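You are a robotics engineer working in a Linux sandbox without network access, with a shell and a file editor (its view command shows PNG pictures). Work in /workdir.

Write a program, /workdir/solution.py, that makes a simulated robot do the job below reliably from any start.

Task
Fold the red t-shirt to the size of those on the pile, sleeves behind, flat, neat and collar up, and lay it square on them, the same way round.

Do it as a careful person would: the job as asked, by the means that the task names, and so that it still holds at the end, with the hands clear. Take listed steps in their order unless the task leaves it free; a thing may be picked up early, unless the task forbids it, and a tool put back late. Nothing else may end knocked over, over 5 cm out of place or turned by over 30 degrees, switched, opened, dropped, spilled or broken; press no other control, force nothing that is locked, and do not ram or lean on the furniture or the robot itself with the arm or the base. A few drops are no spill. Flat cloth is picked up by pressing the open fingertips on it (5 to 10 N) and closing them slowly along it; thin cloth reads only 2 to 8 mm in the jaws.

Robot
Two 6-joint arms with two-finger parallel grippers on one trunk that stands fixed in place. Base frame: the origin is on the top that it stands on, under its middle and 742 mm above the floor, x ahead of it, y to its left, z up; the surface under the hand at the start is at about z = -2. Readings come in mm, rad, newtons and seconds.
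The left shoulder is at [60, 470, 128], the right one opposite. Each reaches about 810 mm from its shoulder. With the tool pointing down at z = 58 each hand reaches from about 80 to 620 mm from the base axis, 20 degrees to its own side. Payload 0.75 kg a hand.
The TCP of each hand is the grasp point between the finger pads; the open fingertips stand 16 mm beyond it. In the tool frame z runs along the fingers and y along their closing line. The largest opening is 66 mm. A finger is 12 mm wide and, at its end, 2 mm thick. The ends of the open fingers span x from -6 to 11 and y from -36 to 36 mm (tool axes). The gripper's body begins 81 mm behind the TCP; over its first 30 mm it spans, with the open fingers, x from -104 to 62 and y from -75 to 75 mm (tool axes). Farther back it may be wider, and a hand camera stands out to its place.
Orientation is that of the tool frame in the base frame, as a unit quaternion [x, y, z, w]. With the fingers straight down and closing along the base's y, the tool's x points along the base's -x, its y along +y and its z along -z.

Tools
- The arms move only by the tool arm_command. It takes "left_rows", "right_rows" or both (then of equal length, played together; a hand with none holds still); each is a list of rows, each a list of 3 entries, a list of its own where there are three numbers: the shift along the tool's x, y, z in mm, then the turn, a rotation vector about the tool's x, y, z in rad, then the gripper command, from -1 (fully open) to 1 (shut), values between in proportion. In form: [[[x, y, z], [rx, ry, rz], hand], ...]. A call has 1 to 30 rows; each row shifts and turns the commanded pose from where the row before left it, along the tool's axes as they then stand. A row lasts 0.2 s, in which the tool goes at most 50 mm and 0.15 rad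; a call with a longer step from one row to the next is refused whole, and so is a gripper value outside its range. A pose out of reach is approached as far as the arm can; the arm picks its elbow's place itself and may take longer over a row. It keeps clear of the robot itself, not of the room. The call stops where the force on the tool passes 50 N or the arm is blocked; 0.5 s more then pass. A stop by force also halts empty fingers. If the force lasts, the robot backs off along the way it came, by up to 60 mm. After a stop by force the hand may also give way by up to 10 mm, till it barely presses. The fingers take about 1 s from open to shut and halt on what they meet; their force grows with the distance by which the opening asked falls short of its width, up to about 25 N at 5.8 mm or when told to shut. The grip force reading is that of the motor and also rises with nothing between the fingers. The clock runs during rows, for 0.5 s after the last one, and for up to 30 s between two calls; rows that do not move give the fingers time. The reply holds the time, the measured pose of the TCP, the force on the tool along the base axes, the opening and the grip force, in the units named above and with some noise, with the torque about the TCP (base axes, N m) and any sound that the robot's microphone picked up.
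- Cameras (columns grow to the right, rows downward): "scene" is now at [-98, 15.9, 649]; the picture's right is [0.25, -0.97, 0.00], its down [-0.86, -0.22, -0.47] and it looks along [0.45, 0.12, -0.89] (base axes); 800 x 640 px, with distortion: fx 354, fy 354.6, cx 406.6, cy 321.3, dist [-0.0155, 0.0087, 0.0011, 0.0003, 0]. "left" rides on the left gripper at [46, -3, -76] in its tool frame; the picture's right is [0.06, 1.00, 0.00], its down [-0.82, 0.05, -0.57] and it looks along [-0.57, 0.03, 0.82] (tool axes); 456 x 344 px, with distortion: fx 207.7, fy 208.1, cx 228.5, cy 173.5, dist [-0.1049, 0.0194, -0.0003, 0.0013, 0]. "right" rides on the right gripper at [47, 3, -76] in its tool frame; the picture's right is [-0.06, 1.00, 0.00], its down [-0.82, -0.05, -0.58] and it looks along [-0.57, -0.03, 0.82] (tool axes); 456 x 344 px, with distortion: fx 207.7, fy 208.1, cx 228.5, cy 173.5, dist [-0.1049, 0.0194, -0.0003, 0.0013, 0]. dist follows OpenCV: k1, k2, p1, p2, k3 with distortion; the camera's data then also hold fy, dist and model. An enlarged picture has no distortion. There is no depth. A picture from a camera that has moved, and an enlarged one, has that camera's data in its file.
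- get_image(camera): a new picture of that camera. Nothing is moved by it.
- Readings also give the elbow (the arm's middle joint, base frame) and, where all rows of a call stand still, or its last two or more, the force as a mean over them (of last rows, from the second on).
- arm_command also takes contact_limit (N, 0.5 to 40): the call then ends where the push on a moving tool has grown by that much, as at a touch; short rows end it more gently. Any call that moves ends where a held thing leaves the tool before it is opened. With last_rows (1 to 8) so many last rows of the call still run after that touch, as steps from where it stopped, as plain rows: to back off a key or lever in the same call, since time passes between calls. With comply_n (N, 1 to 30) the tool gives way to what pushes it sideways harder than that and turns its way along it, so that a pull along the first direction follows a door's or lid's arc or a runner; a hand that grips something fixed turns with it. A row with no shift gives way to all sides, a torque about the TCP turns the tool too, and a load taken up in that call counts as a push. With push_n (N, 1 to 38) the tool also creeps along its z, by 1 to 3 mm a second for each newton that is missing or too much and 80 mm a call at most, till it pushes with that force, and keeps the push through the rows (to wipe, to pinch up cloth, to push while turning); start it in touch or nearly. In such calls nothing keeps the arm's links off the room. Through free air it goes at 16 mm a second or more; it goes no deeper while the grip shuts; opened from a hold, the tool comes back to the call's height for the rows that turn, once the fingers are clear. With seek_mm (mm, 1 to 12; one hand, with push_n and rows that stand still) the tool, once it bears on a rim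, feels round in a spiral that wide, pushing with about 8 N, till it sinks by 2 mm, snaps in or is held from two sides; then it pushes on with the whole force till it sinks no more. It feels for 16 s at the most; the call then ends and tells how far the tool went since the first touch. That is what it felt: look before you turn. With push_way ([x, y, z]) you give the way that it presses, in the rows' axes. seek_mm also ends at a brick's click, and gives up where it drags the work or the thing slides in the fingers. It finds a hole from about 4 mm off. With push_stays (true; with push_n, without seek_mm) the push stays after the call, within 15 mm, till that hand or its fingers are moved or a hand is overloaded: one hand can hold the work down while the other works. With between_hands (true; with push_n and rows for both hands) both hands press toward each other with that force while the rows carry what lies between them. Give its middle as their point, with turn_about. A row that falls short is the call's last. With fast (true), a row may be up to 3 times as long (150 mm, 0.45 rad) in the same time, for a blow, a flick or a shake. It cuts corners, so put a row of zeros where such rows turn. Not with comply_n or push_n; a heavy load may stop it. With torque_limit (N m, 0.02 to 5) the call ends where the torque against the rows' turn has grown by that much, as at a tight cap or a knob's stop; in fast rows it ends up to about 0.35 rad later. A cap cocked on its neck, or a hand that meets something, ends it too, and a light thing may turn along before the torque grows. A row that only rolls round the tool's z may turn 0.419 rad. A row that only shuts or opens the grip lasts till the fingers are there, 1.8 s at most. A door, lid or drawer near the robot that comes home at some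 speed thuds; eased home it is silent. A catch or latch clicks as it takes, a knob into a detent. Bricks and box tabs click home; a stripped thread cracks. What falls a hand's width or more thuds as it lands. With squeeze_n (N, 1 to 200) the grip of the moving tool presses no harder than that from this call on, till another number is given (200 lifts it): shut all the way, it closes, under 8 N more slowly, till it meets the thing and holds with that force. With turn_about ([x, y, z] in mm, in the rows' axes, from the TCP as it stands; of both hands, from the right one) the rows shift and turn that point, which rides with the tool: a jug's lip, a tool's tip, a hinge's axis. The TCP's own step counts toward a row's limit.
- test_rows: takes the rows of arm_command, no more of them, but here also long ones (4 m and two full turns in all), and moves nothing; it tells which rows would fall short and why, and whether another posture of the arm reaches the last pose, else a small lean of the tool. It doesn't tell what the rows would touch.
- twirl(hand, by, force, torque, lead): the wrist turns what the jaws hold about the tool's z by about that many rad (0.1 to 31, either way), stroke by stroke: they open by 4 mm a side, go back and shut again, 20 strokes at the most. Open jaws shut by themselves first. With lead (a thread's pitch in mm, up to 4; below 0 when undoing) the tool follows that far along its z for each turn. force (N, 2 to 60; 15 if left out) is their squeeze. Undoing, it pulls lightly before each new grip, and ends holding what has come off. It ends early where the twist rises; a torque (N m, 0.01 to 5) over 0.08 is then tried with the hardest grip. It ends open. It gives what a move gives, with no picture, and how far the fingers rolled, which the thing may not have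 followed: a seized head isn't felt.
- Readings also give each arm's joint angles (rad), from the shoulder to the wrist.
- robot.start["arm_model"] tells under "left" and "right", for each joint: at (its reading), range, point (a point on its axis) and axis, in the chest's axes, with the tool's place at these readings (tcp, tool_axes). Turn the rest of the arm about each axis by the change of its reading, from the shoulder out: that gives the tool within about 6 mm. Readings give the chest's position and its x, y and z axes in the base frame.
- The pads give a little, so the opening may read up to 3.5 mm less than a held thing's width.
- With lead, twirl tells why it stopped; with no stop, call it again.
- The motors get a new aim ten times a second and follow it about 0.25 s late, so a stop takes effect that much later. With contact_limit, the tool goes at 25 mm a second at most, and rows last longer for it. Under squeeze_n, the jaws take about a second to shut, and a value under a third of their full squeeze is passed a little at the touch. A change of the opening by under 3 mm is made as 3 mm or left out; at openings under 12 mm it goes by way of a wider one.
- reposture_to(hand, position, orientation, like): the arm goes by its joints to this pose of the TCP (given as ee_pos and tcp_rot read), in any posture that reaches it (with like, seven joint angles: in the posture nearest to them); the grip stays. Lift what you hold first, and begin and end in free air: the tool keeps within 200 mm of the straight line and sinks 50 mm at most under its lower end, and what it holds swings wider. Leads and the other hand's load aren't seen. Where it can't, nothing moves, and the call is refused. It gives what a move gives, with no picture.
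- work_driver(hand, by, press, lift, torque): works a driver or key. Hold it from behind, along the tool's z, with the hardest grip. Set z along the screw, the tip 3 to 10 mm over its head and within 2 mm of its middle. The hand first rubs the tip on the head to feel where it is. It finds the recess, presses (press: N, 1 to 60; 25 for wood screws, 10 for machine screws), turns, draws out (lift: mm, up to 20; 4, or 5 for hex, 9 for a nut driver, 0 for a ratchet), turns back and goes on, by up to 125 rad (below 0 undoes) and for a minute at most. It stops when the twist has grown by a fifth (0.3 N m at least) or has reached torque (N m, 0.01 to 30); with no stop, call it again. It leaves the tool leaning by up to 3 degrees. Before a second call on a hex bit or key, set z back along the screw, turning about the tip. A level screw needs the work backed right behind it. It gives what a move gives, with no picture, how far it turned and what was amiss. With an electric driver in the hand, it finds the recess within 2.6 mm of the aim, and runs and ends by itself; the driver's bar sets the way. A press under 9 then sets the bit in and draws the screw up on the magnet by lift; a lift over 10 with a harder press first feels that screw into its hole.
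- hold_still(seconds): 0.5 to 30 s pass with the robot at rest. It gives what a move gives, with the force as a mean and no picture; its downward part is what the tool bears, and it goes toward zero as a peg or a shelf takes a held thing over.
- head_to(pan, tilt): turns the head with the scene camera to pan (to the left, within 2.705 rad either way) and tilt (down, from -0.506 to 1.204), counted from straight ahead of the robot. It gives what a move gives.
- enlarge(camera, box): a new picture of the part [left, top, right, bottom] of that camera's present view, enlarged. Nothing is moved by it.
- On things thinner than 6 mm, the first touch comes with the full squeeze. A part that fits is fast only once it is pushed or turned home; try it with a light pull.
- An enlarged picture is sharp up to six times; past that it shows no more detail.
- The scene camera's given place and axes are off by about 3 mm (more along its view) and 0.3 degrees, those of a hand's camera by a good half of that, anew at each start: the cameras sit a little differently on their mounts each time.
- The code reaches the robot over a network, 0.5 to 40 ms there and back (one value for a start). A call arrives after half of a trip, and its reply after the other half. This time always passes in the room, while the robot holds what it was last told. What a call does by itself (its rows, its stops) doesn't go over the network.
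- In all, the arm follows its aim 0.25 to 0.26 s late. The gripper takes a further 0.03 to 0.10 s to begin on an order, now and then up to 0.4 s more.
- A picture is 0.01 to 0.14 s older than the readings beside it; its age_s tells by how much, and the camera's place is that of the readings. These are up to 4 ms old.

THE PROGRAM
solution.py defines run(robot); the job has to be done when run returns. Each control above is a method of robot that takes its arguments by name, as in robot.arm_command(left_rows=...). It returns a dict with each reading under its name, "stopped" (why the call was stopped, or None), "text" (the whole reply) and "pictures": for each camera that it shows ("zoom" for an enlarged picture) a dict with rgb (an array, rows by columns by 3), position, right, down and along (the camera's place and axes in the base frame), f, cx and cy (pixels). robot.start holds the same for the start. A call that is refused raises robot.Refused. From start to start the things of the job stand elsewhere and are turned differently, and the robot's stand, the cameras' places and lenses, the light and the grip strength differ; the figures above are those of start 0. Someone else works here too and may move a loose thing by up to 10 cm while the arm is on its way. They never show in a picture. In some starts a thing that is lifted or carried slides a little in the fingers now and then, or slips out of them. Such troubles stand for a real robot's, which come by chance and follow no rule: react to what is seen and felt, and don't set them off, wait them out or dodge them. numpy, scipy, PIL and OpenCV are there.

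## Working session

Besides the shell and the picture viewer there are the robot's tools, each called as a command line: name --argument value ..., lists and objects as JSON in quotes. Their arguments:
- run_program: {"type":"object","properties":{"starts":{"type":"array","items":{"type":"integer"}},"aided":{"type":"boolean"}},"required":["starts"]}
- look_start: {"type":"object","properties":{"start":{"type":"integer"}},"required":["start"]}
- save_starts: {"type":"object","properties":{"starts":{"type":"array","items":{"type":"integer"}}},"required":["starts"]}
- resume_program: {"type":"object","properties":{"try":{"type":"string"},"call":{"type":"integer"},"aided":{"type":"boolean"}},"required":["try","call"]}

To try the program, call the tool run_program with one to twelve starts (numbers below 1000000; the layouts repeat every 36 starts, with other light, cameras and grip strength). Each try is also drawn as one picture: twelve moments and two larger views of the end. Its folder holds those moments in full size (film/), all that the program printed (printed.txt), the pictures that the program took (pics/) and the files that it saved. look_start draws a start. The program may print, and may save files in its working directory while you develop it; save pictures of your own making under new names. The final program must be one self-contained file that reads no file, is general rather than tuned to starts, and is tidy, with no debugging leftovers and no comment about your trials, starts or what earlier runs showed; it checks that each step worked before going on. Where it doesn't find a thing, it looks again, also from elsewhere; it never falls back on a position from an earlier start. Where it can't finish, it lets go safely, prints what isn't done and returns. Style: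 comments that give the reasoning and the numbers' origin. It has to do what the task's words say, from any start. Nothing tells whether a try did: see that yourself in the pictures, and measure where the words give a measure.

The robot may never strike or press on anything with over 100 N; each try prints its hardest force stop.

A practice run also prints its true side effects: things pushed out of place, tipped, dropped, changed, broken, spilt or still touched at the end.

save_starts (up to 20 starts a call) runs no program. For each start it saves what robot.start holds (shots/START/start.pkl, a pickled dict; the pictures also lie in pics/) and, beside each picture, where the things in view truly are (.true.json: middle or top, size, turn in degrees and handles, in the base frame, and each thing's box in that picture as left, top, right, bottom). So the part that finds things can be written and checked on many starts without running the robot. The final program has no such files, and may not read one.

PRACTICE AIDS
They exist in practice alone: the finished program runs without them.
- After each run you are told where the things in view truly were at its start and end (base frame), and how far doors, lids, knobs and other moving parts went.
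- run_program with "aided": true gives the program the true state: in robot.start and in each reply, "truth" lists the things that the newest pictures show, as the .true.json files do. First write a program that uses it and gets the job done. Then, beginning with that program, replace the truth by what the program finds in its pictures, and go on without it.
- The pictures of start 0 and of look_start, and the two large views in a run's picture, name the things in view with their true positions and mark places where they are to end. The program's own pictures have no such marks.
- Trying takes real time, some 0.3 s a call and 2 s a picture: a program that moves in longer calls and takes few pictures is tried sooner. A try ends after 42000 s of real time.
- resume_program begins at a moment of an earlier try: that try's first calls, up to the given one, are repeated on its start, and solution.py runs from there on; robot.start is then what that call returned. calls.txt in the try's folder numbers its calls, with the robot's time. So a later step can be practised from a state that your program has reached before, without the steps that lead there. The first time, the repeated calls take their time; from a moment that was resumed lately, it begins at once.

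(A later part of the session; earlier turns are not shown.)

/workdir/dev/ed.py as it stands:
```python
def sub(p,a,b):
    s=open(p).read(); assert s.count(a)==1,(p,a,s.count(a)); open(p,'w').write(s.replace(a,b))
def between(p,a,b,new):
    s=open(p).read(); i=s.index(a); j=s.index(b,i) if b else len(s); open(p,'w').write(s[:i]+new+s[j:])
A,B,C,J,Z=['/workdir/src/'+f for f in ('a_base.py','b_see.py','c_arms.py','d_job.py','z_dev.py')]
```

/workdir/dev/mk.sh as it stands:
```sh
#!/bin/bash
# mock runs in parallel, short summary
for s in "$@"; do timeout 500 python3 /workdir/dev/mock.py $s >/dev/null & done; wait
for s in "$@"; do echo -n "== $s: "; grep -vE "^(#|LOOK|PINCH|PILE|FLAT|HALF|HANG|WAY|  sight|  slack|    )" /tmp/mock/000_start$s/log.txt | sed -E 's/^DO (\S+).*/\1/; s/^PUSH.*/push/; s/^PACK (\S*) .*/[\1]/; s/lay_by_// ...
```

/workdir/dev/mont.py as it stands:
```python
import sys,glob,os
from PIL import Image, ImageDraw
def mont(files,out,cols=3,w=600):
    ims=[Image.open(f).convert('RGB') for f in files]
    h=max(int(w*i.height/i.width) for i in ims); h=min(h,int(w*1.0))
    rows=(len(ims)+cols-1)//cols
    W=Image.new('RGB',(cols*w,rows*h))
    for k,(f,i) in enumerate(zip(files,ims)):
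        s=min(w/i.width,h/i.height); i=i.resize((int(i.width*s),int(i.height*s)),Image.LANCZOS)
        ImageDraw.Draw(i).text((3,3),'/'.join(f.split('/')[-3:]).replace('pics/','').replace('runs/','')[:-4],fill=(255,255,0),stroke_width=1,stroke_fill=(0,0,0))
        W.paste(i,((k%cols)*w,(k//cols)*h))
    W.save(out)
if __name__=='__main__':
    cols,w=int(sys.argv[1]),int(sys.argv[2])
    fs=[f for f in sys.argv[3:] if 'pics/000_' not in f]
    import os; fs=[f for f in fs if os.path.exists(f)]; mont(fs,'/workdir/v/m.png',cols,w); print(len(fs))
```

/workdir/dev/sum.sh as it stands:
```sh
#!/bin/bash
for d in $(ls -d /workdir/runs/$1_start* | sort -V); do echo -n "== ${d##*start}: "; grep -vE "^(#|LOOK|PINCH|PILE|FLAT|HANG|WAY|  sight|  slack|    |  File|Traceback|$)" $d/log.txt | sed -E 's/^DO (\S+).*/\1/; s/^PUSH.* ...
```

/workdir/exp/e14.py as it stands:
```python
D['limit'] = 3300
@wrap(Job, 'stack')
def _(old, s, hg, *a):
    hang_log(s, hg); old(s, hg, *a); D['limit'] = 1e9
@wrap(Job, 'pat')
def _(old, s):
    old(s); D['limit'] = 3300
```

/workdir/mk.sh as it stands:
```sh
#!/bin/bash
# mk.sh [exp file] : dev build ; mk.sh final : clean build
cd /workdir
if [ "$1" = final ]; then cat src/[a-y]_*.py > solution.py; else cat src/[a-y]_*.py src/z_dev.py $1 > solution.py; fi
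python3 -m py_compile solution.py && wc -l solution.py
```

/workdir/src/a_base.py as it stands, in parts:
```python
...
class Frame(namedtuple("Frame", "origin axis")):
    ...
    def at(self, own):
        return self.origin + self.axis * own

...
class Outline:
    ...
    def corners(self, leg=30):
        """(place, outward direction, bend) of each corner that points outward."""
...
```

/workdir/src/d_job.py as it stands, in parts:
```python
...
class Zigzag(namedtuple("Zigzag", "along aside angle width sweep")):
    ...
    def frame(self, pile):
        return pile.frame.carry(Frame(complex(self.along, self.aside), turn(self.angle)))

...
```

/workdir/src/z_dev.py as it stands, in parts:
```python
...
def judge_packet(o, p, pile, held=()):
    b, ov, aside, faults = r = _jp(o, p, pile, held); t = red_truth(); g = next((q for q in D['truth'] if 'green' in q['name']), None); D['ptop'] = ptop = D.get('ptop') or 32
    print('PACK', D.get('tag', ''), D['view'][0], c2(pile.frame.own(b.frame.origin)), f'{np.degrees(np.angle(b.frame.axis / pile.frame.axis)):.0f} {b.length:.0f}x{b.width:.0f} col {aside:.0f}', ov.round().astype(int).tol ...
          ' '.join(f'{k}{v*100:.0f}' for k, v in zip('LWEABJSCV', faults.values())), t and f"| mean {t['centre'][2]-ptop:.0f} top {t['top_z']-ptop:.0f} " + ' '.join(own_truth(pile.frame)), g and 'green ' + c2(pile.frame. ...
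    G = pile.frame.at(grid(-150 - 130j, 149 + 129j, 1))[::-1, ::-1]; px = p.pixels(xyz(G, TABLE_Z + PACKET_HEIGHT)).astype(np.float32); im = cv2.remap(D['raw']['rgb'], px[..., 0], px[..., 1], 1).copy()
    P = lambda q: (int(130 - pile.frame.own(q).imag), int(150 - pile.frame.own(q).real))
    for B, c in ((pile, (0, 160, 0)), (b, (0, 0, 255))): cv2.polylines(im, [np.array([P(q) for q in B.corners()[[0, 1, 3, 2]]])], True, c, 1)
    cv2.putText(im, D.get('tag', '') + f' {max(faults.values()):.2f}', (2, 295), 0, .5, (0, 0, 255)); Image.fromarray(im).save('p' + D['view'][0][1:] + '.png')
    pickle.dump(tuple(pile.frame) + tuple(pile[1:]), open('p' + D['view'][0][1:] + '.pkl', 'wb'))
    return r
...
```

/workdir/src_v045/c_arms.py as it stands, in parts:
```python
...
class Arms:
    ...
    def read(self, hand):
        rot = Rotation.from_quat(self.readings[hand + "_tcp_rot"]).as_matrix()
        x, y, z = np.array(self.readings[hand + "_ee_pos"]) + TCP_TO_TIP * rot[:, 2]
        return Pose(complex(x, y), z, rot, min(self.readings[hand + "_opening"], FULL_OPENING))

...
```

```bash
cd /workdir && python3 - <<'E'
exec(open('dev/ed.py').read())
sub(Z,"B.corners()[[0, 1, 3, 2]]","B.frame.at(np.add.outer((-B.length, B.length), (-1j * B.width, 1j * B.width)).ravel() / 2)[[0, 1, 3, 2]]")
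E
./mk.sh "exp/common.py exp/e14.py"; N=30 bash dev/mk.sh 0 29 5; BAD=30 bash dev/mk.sh 3; grep -E "^(WAY|PACK|HALF)" /tmp/mock/000_start3/log.txt | cut -c1-170 | head -30
```

```text
1696 solution.py
== 0: push corners hem halve [] pat [free] return_pile push [free] The red t-shirt lies folded on the pile. 
== 29: push corners hem halve [] pat [free] return_pile push [free] The red t-shirt lies folded on the pile. 
== 5: push corners hem halve [] pat [free] return_pile push [free] The red t-shirt lies folded on the pile. 
== 3: push corners hem halve [] Attempt 1 failed: the shirt would not lie neatly: its length is wrong. take_off corners hem halve [] pat [free] return_pile push [free] The red t-shirt lies folded on the pile. 
HALF (-46,-66) 40 None collar (247,6) hem-sh -19
HALF (-46,-66) 40 None collar (247,6) hem-sh -19
HALF (-46,-66) 40 None collar (247,6) hem-sh -19
HALF (-9,-1) -0 None collar (225,2) hem-sh 6
WAY [-3, 0, 0.0, 184, 45]
PACK  t10 (-31,-5) 0 219x183 col -0 [-16, -4, 10, 10, 38, 45, -8, -5] L166 W22 E180 A50 B0 J116 S-2 C0 V80 None None
WAY [15, 7, -0.03, 184, 73]
PACK  t11 (32,-27) -1 219x183 col 26 [18, 28, 35, 30, -23, -20, -27, -29] L33 W29 E139 A41 B120 J3 S3 C93 V23 None None
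WAY [-1, 31, -0.02, 180, 61]
PACK  t12 (-16,-1) -2 220x184 col 26 [-13, -20, 10, 5, 25, 29, -2, -1] L62 W33 E115 A28 B0 J22 S0 C93 V37 None None
WAY [16, 35, -0.02, 176, 66]
PACK  t13 (8,52) -0 221x183 col -28 [-6, 15, -45, -49, 2, 5, 50, 52] L82 W29 E207 A85 B200 J12 S3 C100 V32 None None
WAY [15, -4, -0.03, 180, 65]
PACK  t14 (39,-32) -2 220x182 col 20 [26, 35, 41, 34, -29, -27, -33, -34] L31 W32 E162 A36 B120 J29 S1 C71 V21 None None
WAY [-7, 25, -0.02, 176, 55]
PACK  t15 (-33,22) -1 219x184 col -10 [-49, -8, -14, -19, 42, 46, 21, 22] L151 W30 E195 A161 B125 J107 S4 C36 V68 None None
WAY [19, 10, -0.04, 180, 63]
PACK  t16 (-4,17) -3 220x183 col -16 [-15, 17, -7, -15, 16, 16, 18, 16] L131 W43 E73 A130 B40 J86 S-2 C57 V56 None None
HALF (-46,-66) 40 None collar (247,6) hem-sh -19
HALF (-46,-66) 40 None collar (247,6) hem-sh -19
HALF (-46,-66) 40 None collar (247,6) hem-sh -19
HALF (-9,-1) -0 None collar (225,2) hem-sh 6
WAY [-3, 0, 0.0, 184, 45]
PACK  t26 (-17,17) 1 219x183 col -26 [-34, -4, -12, -12, 25, 31, 14, 17] L111 W21 E137 A123 B40 J23 S1 C93 V43 None None
WAY [14, -11, -0.03, 188, 48]
PACK  t27 (21,14) -2 220x183 col -30 [7, 17, -6, -11, -10, -8, 14, 12] L35 W30 E67 A41 B40 J5 S3 C107 V24 None None
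WAY [6, -19, -0.03, 192, 40]
PACK  t28 (18,-51) -1 220x183 col 30 [4, 13, 59, 53, -8, -5, -52, -51] L34 W32 E236 A36 B187 J3 S3 C107 V24 None None
WAY [1, 24, -0.02, 188, 32]
PACK  t29 (28,0) -1 221x183 col 18 [13, 24, 8, 2, -17, -15, -1, 0] L36 W30 E95 A42 B80 J43 S1 C64 V23 None None
```

run_program --starts '[100,101,102,103,104,105,106,107,108,109,110,111]' --aided true

```text
start 100: the program ran to its end; ended at 292 s after 233 calls; force stops 0; side effects: yd pile was pushed out of place; yd pile was pushed out of place; picture: runs/046_start100/film.png
truly, at the start (base frame, mm): red t-shirt middle [273.0, 72.0, 18.0], its own corners (two of the hem, then the upper outer ends) [[285.0, 87.0, -7.0], [219.0, 74.0, -6.0], [178.0, 65.0, -2.0], [365.0, 109.0, -7.0]], the middle of its top edge [165.0, 110.0, -6.0], 24% lying open; folded green t-shirt middle [384.0, -338.0, 22.0]; folded blue t-shirt middle [390.0, -332.0, 2.0]
truly, at the end (base frame, mm): red t-shirt middle [276.0, 126.0, 5.0], its own corners (two of the hem, then the upper outer ends) [[394.0, 133.0, -6.0], [293.0, 61.0, -6.0], [164.0, 5.0, -7.0], [324.0, 138.0, -7.0]], the middle of its top edge [373.0, 68.0, 2.0], 39% lying open; blue washing tub middle [519.0, 518.0, 27.0], turned -10.0 degrees; folded green t-shirt middle [271.0, -231.0, 22.0]; folded blue t-shirt middle [279.0, -229.0, 2.0]

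start 101: the program ran to its end; ended at 434 s after 322 calls; force stops 0; side effects: none; picture: runs/046_start101/film.png
truly, at the start (base frame, mm): red t-shirt middle [295.0, 83.0, 20.0], its own corners (two of the hem, then the upper outer ends) [[297.0, 102.0, -4.0], [249.0, 57.0, -4.0], [218.0, 27.0, 0.0], [353.0, 164.0, -5.0]], the middle of its top edge [183.0, 58.0, -4.0], 24% lying open; blue washing tub middle [441.0, 589.0, 29.0], turned -4.0 degrees; folded green t-shirt middle [167.0, -230.0, 24.0]; folded blue t-shirt middle [170.0, -222.0, 4.0]
truly, at the end (base frame, mm): red t-shirt middle [160.0, -215.0, 43.0], its own corners (two of the hem, then the upper outer ends) [[241.0, -151.0, 35.0], [249.0, -191.0, 36.0], [162.0, -156.0, 32.0], [177.0, -188.0, 46.0]], the middle of its top edge [263.0, -185.0, 40.0], 27% lying open; blue washing tub middle [441.0, 589.0, 29.0], turned -4.0 degrees

start 102: the program ran to its end; ended at 296 s after 244 calls; force stops 0; side effects: yd pile was pushed out of place; yd pile was pushed out of place; picture: runs/046_start102/film.png
truly, at the start (base frame, mm): red t-shirt middle [335.0, -59.0, 19.0], its own corners (two of the hem, then the upper outer ends) [[340.0, -41.0, -6.0], [286.0, -79.0, -6.0], [252.0, -104.0, -2.0], [404.0, 12.0, -6.0]], the middle of its top edge [221.0, -68.0, -6.0], 24% lying open; folded green t-shirt middle [294.0, -336.0, 23.0]; folded blue t-shirt middle [298.0, -328.0, 3.0]; blue washing tub middle [536.0, 451.0, 28.0], turned -7.0 degrees
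truly, at the end (base frame, mm): red t-shirt middle [290.0, 145.0, 5.0], its own corners (two of the hem, then the upper outer ends) [[420.0, 132.0, -5.0], [305.0, 29.0, -4.0], [194.0, -7.0, -6.0], [331.0, 176.0, -6.0]], the middle of its top edge [382.0, 82.0, 1.0], 43% lying open; blue washing tub middle [536.0, 451.0, 28.0], turned -7.0 degrees; folded green t-shirt middle [265.0, -236.0, 21.0]; folded blue t-shirt middle [272.0, -236.0, 2.0]

start 103: the program ran to its end; ended at 268 s after 223 calls; force stops 0; side effects: yd pile was pushed out of place; yd pile was pushed out of place; picture: runs/046_start103/film.png
truly, at the start (base frame, mm): red t-shirt middle [393.0, -137.0, 20.0], its own corners (two of the hem, then the upper outer ends) [[398.0, -118.0, -4.0], [344.0, -158.0, -4.0], [311.0, -184.0, 0.0], [459.0, -63.0, -4.0]], the middle of its top edge [279.0, -149.0, -4.0], 24% lying open; folded green t-shirt middle [344.0, -530.0, 24.0]; folded blue t-shirt middle [352.0, -527.0, 5.0]
truly, at the end (base frame, mm): red t-shirt middle [295.0, 140.0, 6.0], its own corners (two of the hem, then the upper outer ends) [[439.0, 140.0, 3.0], [314.0, 16.0, -4.0], [197.0, 5.0, -4.0], [335.0, 156.0, -4.0]], the middle of its top edge [387.0, 77.0, 2.0], 43% lying open; folded green t-shirt middle [271.0, -230.0, 23.0]; folded blue t-shirt middle [279.0, -230.0, 4.0]

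start 104: the program ran to its end; ended at 344 s after 272 calls; force stops 1, the hardest at 50 N; side effects: none; picture: runs/046_start104/film.png
truly, at the start (base frame, mm): red t-shirt middle [359.0, 110.0, 22.0], its own corners (two of the hem, then the upper outer ends) [[364.0, 128.0, -2.0], [309.0, 89.0, -2.0], [276.0, 64.0, 2.0], [426.0, 182.0, -3.0]], the middle of its top edge [244.0, 99.0, -2.0], 24% lying open; folded green t-shirt middle [272.0, -286.0, 26.0]; folded blue t-shirt middle [276.0, -278.0, 6.0]
truly, at the end (base frame, mm): red t-shirt middle [272.0, -277.0, 47.0], its own corners (two of the hem, then the upper outer ends) [[366.0, -249.0, 38.0], [381.0, -281.0, 38.0], [265.0, -220.0, 36.0], [323.0, -283.0, 51.0]], the middle of its top edge [375.0, -266.0, 51.0], 26% lying open; folded green t-shirt middle [280.0, -276.0, 25.0]; folded blue t-shirt middle [283.0, -270.0, 6.0]

start 105: the program ran to its end; ended at 326 s after 257 calls; force stops 1, the hardest at 76 N; side effects: yd pile was pushed out of place; yd pile was pushed out of place; picture: runs/046_start105/film.png
truly, at the start (base frame, mm): red t-shirt middle [358.0, -104.0, 25.0], its own corners (two of the hem, then the upper outer ends) [[367.0, -87.0, 0.0], [306.0, -115.0, 1.0], [268.0, -133.0, 5.0], [439.0, -46.0, 0.0]], the middle of its top edge [244.0, -92.0, 1.0], 24% lying open; folded green t-shirt middle [424.0, -422.0, 29.0]; folded blue t-shirt middle [429.0, -415.0, 9.0]; blue washing tub middle [558.0, 392.0, 34.0], turned -6.0 degrees
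truly, at the end (base frame, mm): red t-shirt middle [421.0, 49.0, 11.0], its own corners (two of the hem, then the upper outer ends) [[519.0, -4.0, 1.0], [441.0, 70.0, 1.0], [254.0, -23.0, 0.0], [482.0, 58.0, 0.0]], the middle of its top edge [482.0, -69.0, 7.0], 45% lying open; folded green t-shirt middle [273.0, -241.0, 28.0]; folded blue t-shirt middle [280.0, -240.0, 9.0]; blue washing tub middle [558.0, 392.0, 34.0], turned -6.0 degrees

start 106: the program ran to its end; ended at 324 s after 244 calls; force stops 0; side effects: yd pile was pushed out of place; yd pile was pushed out of place; picture: runs/046_start106/film.png
truly, at the start (base frame, mm): red t-shirt middle [377.0, 25.0, 23.0], its own corners (two of the hem, then the upper outer ends) [[385.0, 43.0, -2.0], [325.0, 14.0, -2.0], [287.0, -5.0, 2.0], [457.0, 85.0, -2.0]], the middle of its top edge [263.0, 35.0, -2.0], 24% lying open; folded green t-shirt middle [212.0, -276.0, 27.0]; folded blue t-shirt middle [220.0, -273.0, 7.0]
truly, at the end (base frame, mm): red t-shirt middle [412.0, 95.0, 4.0], its own corners (two of the hem, then the upper outer ends) [[456.0, 326.0, -1.0], [341.0, 290.0, -1.0], [289.0, -7.0, -1.0], [338.0, 15.0, 16.0]], the middle of its top edge [505.0, -93.0, -1.0], 65% lying open; folded green t-shirt middle [276.0, -247.0, 27.0]; folded blue t-shirt middle [283.0, -244.0, 7.0]; blue washing tub middle [627.0, 521.0, 32.0], turned -13.0 degrees

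start 107: the program ran to its end; ended at 215 s after 161 calls; force stops 0; side effects: none; picture: runs/046_start107/film.png
truly, at the start (base frame, mm): red t-shirt middle [216.0, 45.0, 18.0], its own corners (two of the hem, then the upper outer ends) [[227.0, 61.0, -6.0], [162.0, 43.0, -6.0], [122.0, 32.0, -2.0], [304.0, 89.0, -7.0]], the middle of its top edge [105.0, 76.0, -6.0], 24% lying open; folded green t-shirt middle [312.0, -356.0, 22.0]; folded blue t-shirt middle [313.0, -347.0, 2.0]; blue washing tub middle [425.0, 482.0, 27.0], turned -4.0 degrees
truly, at the end (base frame, mm): red t-shirt middle [284.0, -361.0, 43.0], its own corners (two of the hem, then the upper outer ends) [[363.0, -284.0, 34.0], [340.0, -308.0, 34.0], [279.0, -306.0, 31.0], [334.0, -368.0, 40.0]], the middle of its top edge [371.0, -303.0, 38.0], 27% lying open; blue washing tub middle [425.0, 482.0, 27.0], turned -4.0 degrees; folded green t-shirt middle [298.0, -355.0, 21.0]; folded blue t-shirt middle [301.0, -349.0, 2.0]

start 108: the program ran to its end; ended at 215 s after 164 calls; force stops 0; side effects: none; picture: runs/046_start108/film.png
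truly, at the start (base frame, mm): red t-shirt middle [378.0, 158.0, 24.0], its own corners (two of the hem, then the upper outer ends) [[377.0, 177.0, -1.0], [336.0, 125.0, -1.0], [310.0, 92.0, 3.0], [423.0, 246.0, -1.0]], the middle of its top edge [270.0, 118.0, -1.0], 24% lying open; folded green t-shirt middle [299.0, -169.0, 28.0]; folded blue t-shirt middle [304.0, -161.0, 8.0]
truly, at the end (base frame, mm): red t-shirt middle [304.0, -179.0, 50.0], its own corners (two of the hem, then the upper outer ends) [[398.0, -139.0, 40.0], [359.0, -141.0, 38.0], [293.0, -157.0, 33.0], [367.0, -148.0, 55.0]], the middle of its top edge [412.0, -159.0, 44.0], 26% lying open; blue washing tub middle [559.0, 587.0, 33.0], turned -7.0 degrees

start 109: the program ran to its end; ended at 226 s after 168 calls; force stops 0; side effects: none; picture: runs/046_start109/film.png
truly, at the start (base frame, mm): red t-shirt middle [306.0, 163.0, 20.0], its own corners (two of the hem, then the upper outer ends) [[304.0, 181.0, -5.0], [267.0, 126.0, -5.0], [244.0, 90.0, -1.0], [343.0, 254.0, -5.0]], the middle of its top edge [203.0, 112.0, -5.0], 24% lying open; folded green t-shirt middle [168.0, -260.0, 24.0]; folded blue t-shirt middle [176.0, -256.0, 4.0]; blue washing tub middle [537.0, 610.0, 29.0], turned -9.0 degrees
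truly, at the end (base frame, mm): red t-shirt middle [169.0, -248.0, 43.0], its own corners (two of the hem, then the upper outer ends) [[248.0, -261.0, 35.0], [260.0, -295.0, 35.0], [229.0, -206.0, 34.0], [193.0, -279.0, 43.0]], the middle of its top edge [265.0, -277.0, 42.0], 26% lying open; blue washing tub middle [537.0, 610.0, 29.0], turned -9.0 degrees; folded green t-shirt middle [171.0, -252.0, 22.0]; folded blue t-shirt middle [177.0, -248.0, 3.0]

start 110: the program ran to its end; ended at 330 s after 268 calls; force stops 1, the hardest at 77 N; side effects: yd pile was pushed out of place; yd pile was pushed out of place; picture: runs/046_start110/film.png
truly, at the start (base frame, mm): red t-shirt middle [217.0, 54.0, 24.0], its own corners (two of the hem, then the upper outer ends) [[228.0, 69.0, 0.0], [163.0, 54.0, 0.0], [123.0, 44.0, 4.0], [307.0, 95.0, 0.0]], the middle of its top edge [107.0, 88.0, 0.0], 23% lying open; blue washing tub middle [531.0, 522.0, 34.0], turned -17.0 degrees; folded green t-shirt middle [182.0, -225.0, 28.0]; folded blue t-shirt middle [190.0, -222.0, 9.0]
truly, at the end (base frame, mm): red t-shirt middle [410.0, 110.0, 12.0], its own corners (two of the hem, then the upper outer ends) [[521.0, 30.0, 3.0], [416.0, 80.0, 0.0], [218.0, 11.0, 3.0], [469.0, 134.0, 0.0]], the middle of its top edge [477.0, 6.0, 2.0], 42% lying open; blue washing tub middle [531.0, 522.0, 34.0], turned -17.0 degrees; folded green t-shirt middle [252.0, -237.0, 27.0]; folded blue t-shirt middle [259.0, -236.0, 8.0]

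start 111: the program ran to its end; ended at 203 s after 144 calls; force stops 0; side effects: none; picture: runs/046_start111/film.png
truly, at the start (base frame, mm): red t-shirt middle [376.0, 121.0, 22.0], its own corners (two of the hem, then the upper outer ends) [[387.0, 136.0, -3.0], [322.0, 121.0, -3.0], [281.0, 110.0, 1.0], [465.0, 162.0, -3.0]], the middle of its top edge [266.0, 154.0, -3.0], 24% lying open; folded green t-shirt middle [232.0, -246.0, 26.0]; folded blue t-shirt middle [238.0, -240.0, 6.0]; blue washing tub middle [632.0, 557.0, 31.0], turned -11.0 degrees
truly, at the end (base frame, mm): red t-shirt middle [217.0, -229.0, 47.0], its own corners (two of the hem, then the upper outer ends) [[329.0, -207.0, 37.0], [315.0, -281.0, 37.0], [230.0, -204.0, 33.0], [287.0, -221.0, 43.0]], the middle of its top edge [310.0, -237.0, 57.0], 27% lying open; folded green t-shirt middle [226.0, -230.0, 24.0]; folded blue t-shirt middle [231.0, -225.0, 5.0]; blue washing tub middle [632.0, 557.0, 31.0], turned -11.0 degrees
```

```bash
cd /workdir; bash dev/sum.sh 046; for s in 100 101 102 103 104 105 106 107 108 109 110 111; do echo "== $s"; grep -E "^(WAY|PACK)" runs/046_start$s/log.txt | sed -E 's/\| mean ([0-9]+) top ([0-9]+).*/m\1 t\2/' | tr '\n' '~' | sed 's/\]~PACK/] /g' | tr '~' '\n' | cut -c1-190; done
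```

```text
== 100: push push corners corners hem halve H22 H22 [] [] [] [] [] [] [] A1! it lies askew. take_off TimeoutError 
== 101: push corners corners hem halve H8 H22 H22 A1! right hand out of reach, approached as far as the arm can: row 6 (row 6: joint 2 at its end (1 is at the s take_off corners hem halve H17 H22 [] [] [] [] [] pat [free] return_pile push [free] The red t-shirt lies folded on the pile. 
== 102: corners corners hem push push halve H33 H21 H20 [] [] [] [] [] [] [] A1! it lies askew. take_off TimeoutError 
== 103: corners hem push push halve H32 H28 H28 [] [] [] [] [] [] [] A1! it lies askew. take_off TimeoutError 
== 104: push A1! stopped in row 16 (right hand): the force on the tool passed its limit at 50 N (the readings are from afte take_off push corners corners hem halve H5 H25 H23 [] [] [] [] [] [] [] pat [free] return_pile push push [free] The red t-shirt lies folded on the pile. 
== 105: corners corners hem push push push halve H-17 H34 H12 H12 [] [] [] [] [] [] [] A1! stopped in row 15 (right hand): the force on the tool passed its limit at 76 N (the readings are from afte take_off TimeoutError 
== 106: push push corners corners corners corners corners corners Trying again: the fingers did not get hold of the cloth. corners corners corners corners TimeoutError 
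== 107: push corners drag corners hem halve H22 H20 [] [] pat [free] return_pile push [free] The red t-shirt lies folded on the pile. 
== 108: push corners hem halve H-12 H24 H27 [] [] [] pat [free] return_pile push [free] The red t-shirt lies folded on the pile. 
== 109: push push corners hem halve H-16 H26 H29 [] [] pat [free] return_pile push push [free] The red t-shirt lies folded on the pile. 
== 110: push push push corners drag corners corners hem halve H18 H17 [] [] [] [] [] [] [] A1! stopped in row 15 (right hand): the force on the tool passed its limit at 77 N (the readings are from afte take_off TimeoutError 
== 111: push corners hem halve H1 H26 H27 [] pat [free] return_pile push [free] The red t-shirt lies folded on the pile. 
== 100
WAY [-2, 0, 0.0, 181, 45]   t10 (-2,7) 1 211x152 col -14 [-14, 4, -13, -24, 13, 6, -11, -1] L70 W56 E95 A73 B40 J38 S52 C50 V36 m15 t46
WAY [2, -4, -0.01, 205, 54]   t11 (12,-1) 3 207x184 col 16 [-4, 17, 8, -2, -13, 3, -4, 4] L81 W47 E70 A84 B40 J48 S46 C57 V27 m15 t43
WAY [0, -3, -0.03, 201, 26]   t12 (9,-2) 3 219x185 col 14 [-1, 15, 8, 3, 5, 6, -5, 2] L84 W39 E59 A65 B0 J63 S53 C50 V27 m14 t44
WAY [-2, 0, -0.05, 198, 35]   t13 (12,4) -6 222x173 col 24 [-7, 17, 2, -9, -1, 7, -2, 4] L95 W21 E66 A95 B40 J23 S50 C86 V39 m15 t44
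WAY [-2, -1, -0.06, 198, 23]   t14 (12,1) -2 219x176 col 16 [-15, 20, 5, -6, -2, 3, 0, -2] L90 W18 E80 A141 B0 J59 S52 C57 V27 m15 t44
WAY [-3, 0, -0.06, 198, 6]   t15 (6,2) -1 222x180 col 26 [-16, 15, 6, -4, 6, 9, 2, 0] L94 W31 E64 A124 B0 J55 S51 C93 V40 m14 t45
WAY [0, 1, -0.06, 196, -1]   t16 (13,3) -1 225x174 col 10 [-14, 24, 3, -7, 10, 7, 0, -4] L139 W13 E98 A155 B0 J111 S55 C36 V39 m15 t49
== 101
WAY [-5, 0, 0.0, 187, 45]
WAY [-3, 0, 0.0, 187, 45]   t17 (13,11) -1 217x175 col 6 [-10, 12, -5, -21, -2, 4, 10, 4] L64 W18 E82 A90 B40 J12 S59 C21 V36 m12 t46
WAY [-2, -7, 0.02, 190, 20]   t18 (11,1) 4 213x182 col 20 [-11, 17, 2, -3, -7, 5, -1, 2] L86 W19 E68 A110 B40 J17 S47 C71 V48 m12 t47
WAY [-3, -7, 0.01, 188, -2]   t19 (7,-2) 4 214x184 col 16 [-13, 11, 5, 0, -4, 4, -1, 1] L60 W23 E52 A96 B40 J13 S49 C57 V41 m11 t46
WAY [-2, -5, -0.0, 185, -20]   t20 (8,-0) 3 212x178 col 0 [-10, 10, 3, -4, -5, 2, -1, -3] L50 W9 E42 A83 B40 J22 S46 C0 V36 m12 t46
WAY [-2, -4, -0.0, 189, -40]   t21 (2,1) 2 215x183 col 16 [-10, 3, 3, 0, 3, 4, 3, 3] L27 W23 E41 A51 B0 J8 S44 C57 V31 m12 t46
PACK free t22 (-0,0) -0 221x190 col 8 [1, 6, 3, 0, -1, 2, 3, 5] L31 W29 E23 A20 B0 J17 S33 C29 V32 m8 t28
PACK free t25 (-0,0) -0 215x195 col -4 [-6, 7, 7, 1, -1, 0, 6, 6] L29 W52 E28 A53 B0 J15 S27 C14 V20 m8 t27
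== 102
WAY [-3, 0, 0.0, 183, 45]   t12 (18,13) -6 221x173 col 10 [-4, 16, -3, -19, -2, -3, 12, 0] L54 W35 E75 A76 B40 J11 S50 C36 V54 m16 t56
WAY [-6, -6, 0.04, 186, 29]   t13 (17,7) -4 211x181 col 10 [-8, 10, 3, -7, -1, -3, 8, 0] L35 W42 E38 A72 B40 J62 S52 C36 V54 m17 t52
WAY [-7, -8, 0.06, 184, 18]   t14 (13,5) 1 224x178 col -2 [-10, 20, -4, -2, -1, 3, 4, -2] L91 W5 E78 A120 B0 J16 S53 C7 V56 m15 t50
WAY [-10, -10, 0.05, 190, 14]   t15 (7,1) -2 223x183 col 14 [-12, 12, 6, 3, 7, 6, 4, -1] L74 W38 E50 A97 B0 J17 S50 C50 V59 m14 t49
WAY [-8, -9, 0.05, 185, 16]   t16 (12,4) -3 221x178 col -6 [-10, 14, 2, -2, 4, -1, 5, -3] L69 W27 E55 A95 B0 J37 S57 C21 V80 m15 t50
WAY [-10, -9, 0.06, 190, 19]   t17 (11,2) -2 221x181 col 0 [-12, 13, 6, 1, 1, 3, 5, 0] L68 W44 E54 A100 B0 J7 S45 C0 V86 m14 t48
WAY [-10, -8, 0.07, 188, 10]   t18 (6,4) 1 221x181 col 0 [-14, 11, 2, -1, 2, 6, 5, -1] L65 W30 E57 A99 B0 J15 S62 C0 V70 m13 t48
== 103
WAY [-3, 0, 0.0, 183, 45]   t11 (15,27) -17 216x155 col -8 [-29, 10, -12, -46, -17, -6, 21, 18] L17 W36 E184 A153 B160 J38 S58 C29 V32 m15 t53
WAY [0, -17, 0.04, 193, -29]   t12 (3,-4) -1 218x182 col -14 [-13, 13, 14, 3, 11, 0, 0, -6] L99 W57 E56 A107 B0 J27 S67 C50 V31 m13 t45
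WAY [0, -13, 0.06, 196, -20]   t13 (6,5) -6 218x183 col -10 [-18, 6, 10, -5, 9, 0, 12, 5] L61 W88 E71 A96 B0 J7 S53 C36 V30 m14 t46
WAY [3, -15, 0.1, 194, -25]   t14 (6,-2) 0 216x184 col -20 [-14, 9, 13, 5, 3, -3, 1, 0] L47 W55 E58 A94 B0 J17 S68 C71 V29 m13 t49
WAY [3, -11, 0.1, 194, -29]   t15 (8,6) -2 217x187 col -10 [-17, 13, 10, -3, 1, -2, 10, 10] L57 W80 E67 A118 B0 J9 S62 C36 V32 m13 t45
WAY [3, -13, 0.11, 190, -39]   t16 (7,-1) 4 214x182 col -14 [-16, 15, 7, 6, -2, -1, 2, 2] L55 W37 E63 A124 B40 J35 S63 C50 V26 m12 t47
WAY [2, -11, 0.1, 191, -40]   t17 (5,6) 1 211x183 col 2 [-19, 18, 1, 1, 0, -1, 8, 6] L69 W37 E77 A147 B0 J38 S45 C7 V36 m13 t45
== 104
WAY [-1, 0, 0.0, 180, 45]   t12 (18,6) 2 215x175 col 10 [-4, 22, 0, -11, -14, -6, -2, 6] L65 W23 E90 A104 B40 J13 S50 C36 V34 m15 t48
WAY [-8, -2, -0.01, 181, 22]   t13 (12,5) 4 217x178 col -0 [-10, 22, -2, -3, -8, -2, -2, 5] L82 W13 E89 A129 B40 J27 S40 C0 V58 m15 t48
WAY [-13, -3, -0.05, 184, 13]   t14 (9,-1) -0 216x183 col 12 [-11, 15, 14, 0, -4, 1, -2, 1] L63 W60 E61 A105 B0 J13 S40 C43 V34 m14 t51
WAY [-14, 0, -0.05, 177, -6]   t15 (3,3) 1 219x176 col -4 [-15, 10, 5, -3, 4, 2, -1, 1] L58 W26 E60 A101 B0 J23 S41 C14 V43 m14 t47
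WAY [-13, 1, -0.05, 181, -9]   t16 (10,6) 3 216x180 col 4 [-10, 15, 0, -3, -5, -2, 3, 7] L54 W26 E61 A99 B40 J29 S42 C14 V33 m14 t49
WAY [-15, -1, -0.07, 179, -17]   t17 (3,3) 3 220x176 col 0 [-14, 11, 3, -3, 5, 2, 1, 0] L63 W15 E55 A98 B0 J36 S56 C0 V29 m13 t48
WAY [-14, -1, -0.06, 181, -19]   t18 (2,3) 2 211x181 col 4 [-12, 3, 4, -1, 1, 0, 2, 3] L16 W25 E48 A62 B0 J23 S45 C14 V37 m13 t48
PACK free t19 (-2,-1) -0 216x184 col -8 [-10, 3, 4, -1, -3, -3, 0, 2] L2 W23 E38 A52 B0 J8 S25 C29 V33 m10 t29
PACK free t23 (-2,-1) -0 215x189 col -20 [-11, 1, 9, -1, -4, -2, 1, 4] L2 W53 E45 A51 B0 J15 S25 C71 V19 m10 t30
== 105
WAY [-7, 0, 0.0, 187, 45]   t14 (18,14) -3 221x152 col 6 [3, 39, -19, -31, -33, 5, -2, 3] L173 W62 E154 A150 B80 J85 S29 C21 V68 m14 t44
WAY [-16, -9, -0.03, 202, -17]   t15 (8,0) 1 219x183 col 6 [-8, 9, 5, -5, -10, 19, -1, 1] L111 W26 E75 A115 B0 J57 S47 C21 V56 m13 t41
WAY [-11, -8, -0.04, 200, -40]   t16 (12,2) -0 222x183 col 8 [0, 10, 4, 0, -5, 10, 2, 2] L80 W21 E41 A58 B0 J12 S41 C29 V48 m13 t44
WAY [-11, -7, -0.05, 197, -40]   t17 (15,3) -2 221x174 col 16 [1, 14, -1, -5, -7, 10, 0, -2] L96 W3 E55 A69 B40 J26 S37 C57 V62 m12 t42
WAY [-12, -8, -0.05, 199, -40]   t18 (14,2) -3 222x177 col 22 [1, 12, 2, -4, -5, 11, 3, -3] L92 W21 E48 A65 B12 J19 S35 C79 V53 m12 t42
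WAY [-11, -7, -0.05, 198, -40]   t19 (13,3) -1 225x175 col 4 [-2, 18, -2, -4, -1, 19, 3, -2] L145 W3 E74 A80 B0 J120 S33 C14 V55 m14 t44
WAY [-10, -8, -0.06, 200, -40]   t20 (8,-0) -3 230x184 col 6 [3, 11, 4, 6, 7, 22, 5, -3] L131 W45 E87 A60 B0 J79 S31 C21 V42 m13 t45
== 106
== 107
WAY [1, 0, 0.0, 173, 45]   t09 (-6,-5) 7 210x162 col -30 [-14, -13, 5, 14, 23, 9, -15, -4] L37 W41 E90 A53 B33 J113 S47 C107 V55 m16 t45
WAY [10, 7, -0.03, 182, 82]   t10 (3,2) -1 207x173 col -2 [2, -2, 4, 7, 5, 7, -1, 3] L33 W42 E29 A18 B0 J40 S22 C7 V47 m15 t43
PACK free t11 (-9,-2) 1 222x179 col 28 [-5, -5, 3, 7, 7, 5, -3, 6] L9 W54 E29 A37 B0 J51 S41 C100 V46 m10 t33
PACK free t14 (-9,-2) 1 222x186 col 8 [-6, -5, 8, 10, 10, 6, -1, 13] L22 W91 E52 A57 B0 J45 S43 C29 V39 m10 t33
== 108
WAY [0, 0, 0.0, 181, 45]   t09 (-4,-5) -2 207x182 col -4 [-11, -16, 14, 6, 4, 2, -13, -4] L31 W40 E62 A39 B0 J55 S31 C14 V52 m18 t55
WAY [7, 8, -0.0, 184, 34]   t10 (2,-1) -5 208x195 col 26 [-4, -9, 16, 13, -1, -3, 2, 5] L22 W86 E65 A18 B0 J74 S40 C93 V43 m18 t54
WAY [10, 12, 0.0, 170, 26]   t11 (6,7) 1 211x173 col -10 [0, 6, -5, -7, -2, -10, -4, 3] L17 W9 E39 A33 B0 J45 S33 C36 V55 m19 t55
PACK free t12 (-5,6) -0 233x177 col -14 [-1, 9, -7, -10, 7, -5, 1, 6] L65 W5 E41 A48 B0 J57 S56 C50 V32 m11 t37
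PACK free t15 (-5,6) -0 232x180 col -14 [0, 5, -7, -8, 5, -4, 5, 7] L41 W0 E30 A35 B0 J59 S48 C50 V35 m11 t38
== 109
WAY [0, 0, 0.0, 177, 45]   t10 (17,6) -3 204x176 col 2 [-6, 5, 1, -3, -12, 1, 3, 6] L26 W29 E47 A52 B80 J13 S58 C7 V42 m14 t43
WAY [0, -2, -0.01, 175, 16]   t11 (11,4) -2 210x176 col 16 [-9, 3, 2, -2, -1, 2, 2, 4] L20 W23 E38 A51 B40 J29 S66 C57 V48 m13 t41
PACK free t12 (3,0) 2 220x180 col 4 [2, 6, -1, -2, -5, 5, 1, 3] L43 W7 E23 A39 B0 J30 S41 C14 V37 m8 t30
PACK free t16 (3,0) 2 220x181 col 6 [-1, 6, -1, -1, -4, 3, 1, 3] L37 W11 E23 A28 B0 J22 S40 C21 V40 m8 t30
== 110
WAY [-2, 0, 0.0, 189, 45]   t12 (19,20) -11 215x164 col 18 [-16, 8, -25, -34, -12, 7, 19, 1] L60 W24 E136 A95 B120 J47 S64 C64 V121 m18 t56
WAY [2, -15, 0.03, 202, -7]   t13 (10,-1) -8 211x194 col 2 [-11, 4, 19, 4, 6, -3, 9, -5] L36 W112 E76 A60 B24 J23 S77 C7 V43 m16 t44
WAY [3, -11, 0.08, 193, -16]   t14 (8,2) 5 213x187 col 8 [-14, 11, 0, 8, 0, -3, 3, -1] L45 W45 E58 A103 B40 J44 S63 C29 V50 m15 t41
WAY [1, -10, 0.07, 190, -11]   t15 (7,6) 3 221x177 col 6 [-15, 14, -8, -3, 3, -2, 4, -3] L69 W6 E61 A118 B40 J23 S67 C21 V52 m14 t42
WAY [-1, -12, 0.06, 194, -3]   t16 (8,3) 3 219x180 col 10 [-17, 12, -2, 2, 2, -3, 3, -6] L59 W21 E68 A117 B0 J26 S64 C36 V45 m14 t43
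WAY [-2, -12, 0.06, 195, 1]   t17 (12,3) 3 217x184 col 2 [-17, 14, 0, 0, -6, -1, 5, -5] L51 W22 E67 A123 B40 J18 S63 C7 V63 m14 t44
WAY [-3, -12, 0.06, 197, -17]   t18 (6,3) 2 218x186 col -0 [-16, 7, 0, 2, 8, 0, 7, -3] L62 W39 E65 A95 B0 J48 S60 C0 V47 m13 t42
== 111
WAY [-1, 0, 0.0, 186, 45]   t09 (-1,2) -4 204x187 col 14 [-7, -9, 8, -4, 4, 8, -3, 3] L4 W44 E38 A48 B0 J-6 S42 C50 V21 m15 t56
PACK free t10 (-7,-0) 0 208x195 col 6 [-8, -11, 5, -5, -1, 6, -2, 6] L8 W44 E43 A40 B0 J13 S51 C21 V17 m10 t36
PACK free t13 (-7,-0) 0 209x196 col 6 [-9, -9, 6, -3, 2, 6, -2, 7] L12 W50 E37 A35 B0 J16 S50 C21 V15 m10 t36
```

```bash
cd /workdir && python3 dev/mont.py 6 260 runs/046_start100/p1[2-3].png runs/046_start102/p1[7-8].png runs/046_start103/p1[6-7].png runs/046_start101/p2[0-2].png runs/046_start104/p1[7-9].png runs/046_start107/p1[01].png runs/046_start108/p1[12].png runs/046_start109/p1[12].png runs/046_start111/p09.png runs/046_start111/p10.png runs/046_start105/p1[67].png runs/046_start110/p1[78].png
```

```text
24
```

View /workdir/v/m.png

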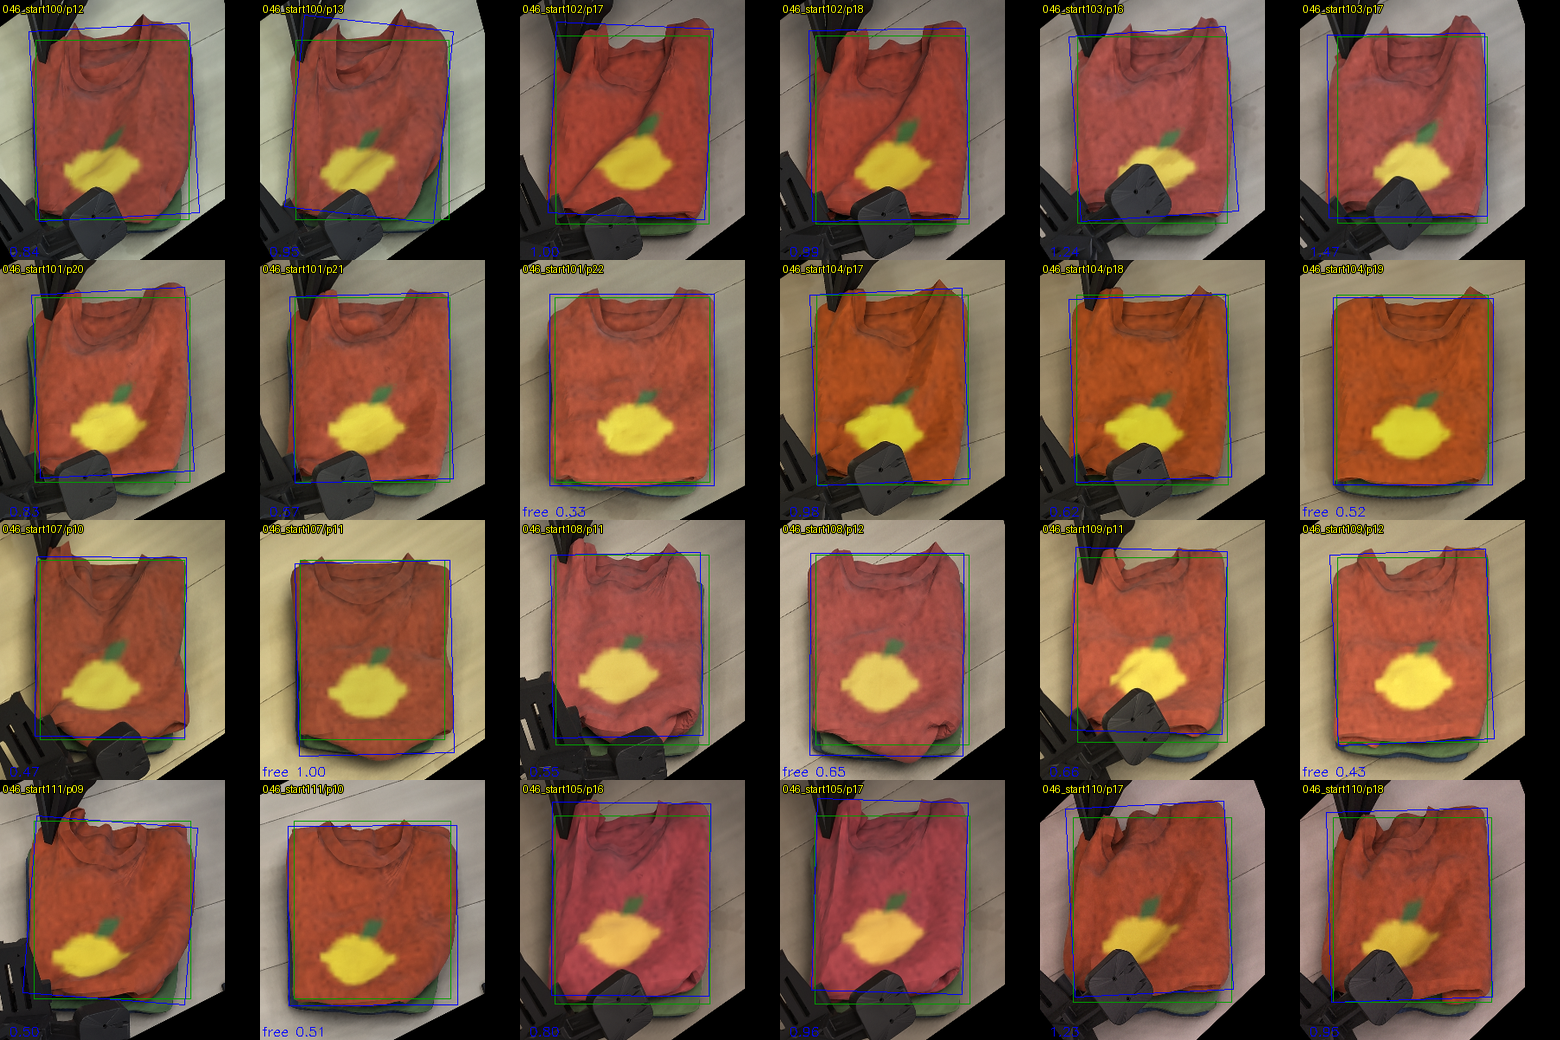

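```bash
cd /workdir && for s in 100 101 102 103 104 105 107 108 109 110 111; do echo "== $s"; grep -E "^(HALF|HANG)" runs/046_start$s/log.txt | tail -2 | tr -d "'" | cut -c1-200; done; for s in 101 104 105 110; do echo "== $s"; grep -B4 -A1 "^Attempt" runs/046_start$s/log.txt | cut -c1-330; done
```

```text
== 100
HALF (-23,-4) 1 [(218,138)-4, (194,-160)0, (121,-154)-4, (136,155)-4, (206,-2)0] collar (215,0) hem-sh 22
HANG span 183/180 [(-166,91)389 o2.2, (-169,-89)386 o3.6] [(-164,-99)335, (-179,-69)145, (-235,9)74, (-130,-34)258, (-209,-95)304]
== 101
HALF (-28,5) -0 [(211,153)-4, (201,-163)6, (115,-172)-5, (122,150)-2, (200,-6)3] collar (213,-0) hem-sh 22
HANG span 180/176 [(-169,91)392 o2.5, (-170,-86)386 o4.0] [(-173,-102)335, (-186,-96)155, (-247,-18)81, (-141,-19)321, (-198,-97)320]
== 102
HALF (-19,8) 2 [(206,134)-4, (193,-160)3, (108,-222)-4, (102,198)-6, (212,-3)6] collar (219,4) hem-sh 20
HANG span 175/173 [(-168,89)391 o3.1, (-168,-84)387 o4.8] [(-173,-86)363, (-191,-70)143, (-234,-5)77, (-107,-21)281, (-220,-101)313]
== 103
HALF (-6,7) 0 [(209,142)-3, (198,-167)0, (96,-206)-4, (96,173)-4, (197,-5)8] collar (215,6) hem-sh 28
HANG span 172/172 [(-168,88)391 o2.2, (-169,-84)387 o4.5] [(-168,-100)373, (-189,-99)135, (-231,-12)61, (-118,-27)278, (-206,-99)303]
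== 104
HALF (-16,4) 3 [(201,164)-2, (209,-151)-2, (87,-178)-2, (116,156)0, (194,-20)3] collar (211,-12) hem-sh 23
HANG span 173/180 [(-167,91)393 o2.2, (-172,-89)386 o4.2] [(-149,-114)320, (-167,-103)181, (-247,-0)89, (-125,-36)260, (-200,-105)320]
== 105
HALF (-15,7) -0 [(201,139)1, (195,-173)6, (88,-193)0, (109,160)0, (208,-13)6] collar (223,-0) hem-sh 12
HANG span 188/181 [(-169,93)390 o1.5, (-176,-87)387 o3.6] [(-162,-98)344, (-156,-89)151, (-248,-28)73, (-121,-20)271, (-204,-109)309]
== 107
HALF (-21,-2) -4 [(214,151)-5, (193,-146)-6, (129,-146)4, (131,171)-5, (210,6)0] collar (217,6) hem-sh 20
HANG span 185/183 [(-168,92)389 o4.0, (-171,-90)385 o2.2] [(-173,-86)346, (-133,-13)165, (-221,47)94, (-149,-4)252, (-207,-79)317]
== 108
HALF (-17,3) 1 [(204,157)0, (199,-160)0, (91,-182)-1, (92,162)-1, (196,-6)6] collar (205,-4) hem-sh 27
HANG span 168/167 [(-165,87)390 o3.1, (-166,-81)386 o3.1] [(-176,-87)332, (-141,-27)176, (-249,49)105, (-125,-18)265, (-200,-82)318]
== 109
HALF (-25,6) 0 [(197,158)-4, (201,-158)-4, (75,-192)-5, (94,169)-5, (186,-17)1] collar (197,-12) hem-sh 29
HANG span 164/166 [(-169,82)391 o3.4, (-169,-83)388 o4.3] [(-154,-94)323, (-185,-101)176, (-253,-21)94, (-129,-1)291, (-201,-100)330]
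== 110
HALF (-31,2) -1 [(212,148)0, (202,-161)9, (97,-203)0, (99,207)0, (205,-4)9] collar (221,2) hem-sh 17
HANG span 185/178 [(-171,95)390 o3.1, (-170,-83)387 o2.9] [(-165,-93)336, (-154,-57)153, (-240,-18)82, (-102,-14)270, (-199,-94)319]
== 111
HALF (-26,1) 1 [(206,164)0, (211,-145)2, (105,-158)-3, (105,180)-3, (197,-2)6] collar (207,0) hem-sh 27
HANG span 173/170 [(-168,88)391 o3.1, (-170,-82)385 o3.8] [(-152,-110)333, (-191,-71)167, (-234,38)101, (-113,-28)258, (-214,-89)319]
== 101
#137 [1950 182.3] let_go/park n18 | l [286 458 138] F[ 0  0 -2] o35.9  
#138 [2016 188.4] recover/let_go n27 | r [517 105  27] F[-7 -8  0] o3.5  
#139 [2049 191.2] let_go/release n5 | r [485  64  72] F[ 7  8 -1] o35.5  
#140 [2053 195.2] let_go/park n17 | r [ 250 -475  227] F[2 0 2] o35.5  
Attempt 1 failed: right hand out of reach, approached as far as the arm can: row 6 (row 6: joint 2 at its end (1 is at the shoulder); short by 21.
#141 [2055 196.7] attempt/park n5 | l [248 598 231] F[-2 -1 -2] o35.9 | r [ 244 -598  228] F[-3  2 -2] o35.5  
== 104
#11 [22 14.2] shove/touch_down n9 | r [ 263 -424   -2] F[ 0 -1  7] o66.0 stopped in row 8 (right hand): touch 
#12 [37 17.8] _/shove n18 | r [ 215 -264    1] F[1 3 0] o66.0 stopped in row 16 (right hand): the force on the tool passed its limit at 50 N (the readings are from after the stop) 
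#13 [51 20.1] let_go/release n4 | l [249 601 306] F[-3 -2 -4] o36.0 | r [ 205 -292   72] F[ 0  0 -2] o36.1  
#14 [55 22.4] let_go/park n8 | l [248 471 229] F[4 0 4] o36.0 | r [ 246 -471  226] F[-3  0 -3] o36.1  
Attempt 1 failed: stopped in row 16 (right hand): the force on the tool passed its limit at 50 N (the readings are from after the stop); the commanded pose is now the measured one.
#15 [57 23.9] attempt/park n4 | l [250 598 228] F[-3 -2 -2] o36.0 | r [ 250 -599  230] F[-3  3 -2] o36.1  
== 105
#253 [3691 313.7] stack/go n15 | l [255 252  36] F[ 2 -1 -4] o1.5 | r [376 129  37] F[7 8 1] o3.6 stopped in row 15 (right hand): the force on the tool passed its limit at 76 N (the readings are from after the stop) 
#254 [3764 319.6] recover/let_go n26 | l [436 124  32] F[-5  5  0] o1.2 | r [554  -1  28] F[-9 -7 -1] o3.3  
#255 [3785 321.5] let_go/release n5 | l [437 123  96] F[ 0  0 -3] o36.3 | r [534 -27  84] F[ 8  7 -1] o36.3  
#256 [3789 325.1] let_go/park n15 | l [250 467 231] F[4 1 2] o36.3 | r [ 251 -470  233] F[3 0 1] o36.3  
Attempt 1 failed: stopped in row 15 (right hand): the force on the tool passed its limit at 76 N (the readings are from after the stop); the commanded pose is now the measured one.
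#257 [3790 326.5] attempt/park n4 | l [245 598 228] F[-3 -2 -3] o36.3 | r [ 243 -600  229] F[-2  1 -2] o36.3  
== 110
#264 [3840 316.6] stack/go n15 | l [264 258  38] F[ 3 -3 -2] o3.1 | r [383 136  30] F[10 10  1] o2.9 stopped in row 15 (right hand): the force on the tool passed its limit at 77 N (the readings are from after the stop) 
#265 [3907 322.6] recover/let_go n26 | l [437 181  26] F[-3  2  1] o3.1 | r [553  61  26] F[-10  -9   1] o2.9  
#266 [3935 325.1] let_go/release n5 | l [438 183  92] F[ 1  0 -4] o36.1 | r [524  19  75] F[8 9 0] o35.9  
#267 [3941 328.9] let_go/park n16 | l [252 470 230] F[ 4 -1  2] o36.1 | r [ 252 -470  234] F[3 0 1] o35.9  
Attempt 1 failed: stopped in row 15 (right hand): the force on the tool passed its limit at 77 N (the readings are from after the stop); the commanded pose is now the measured one.
#268 [3942 330.2] attempt/park n4 | l [244 598 225] F[-2 -2 -2] o36.1 | r [ 244 -597  228] F[-3  2 -2] o35.9  
```

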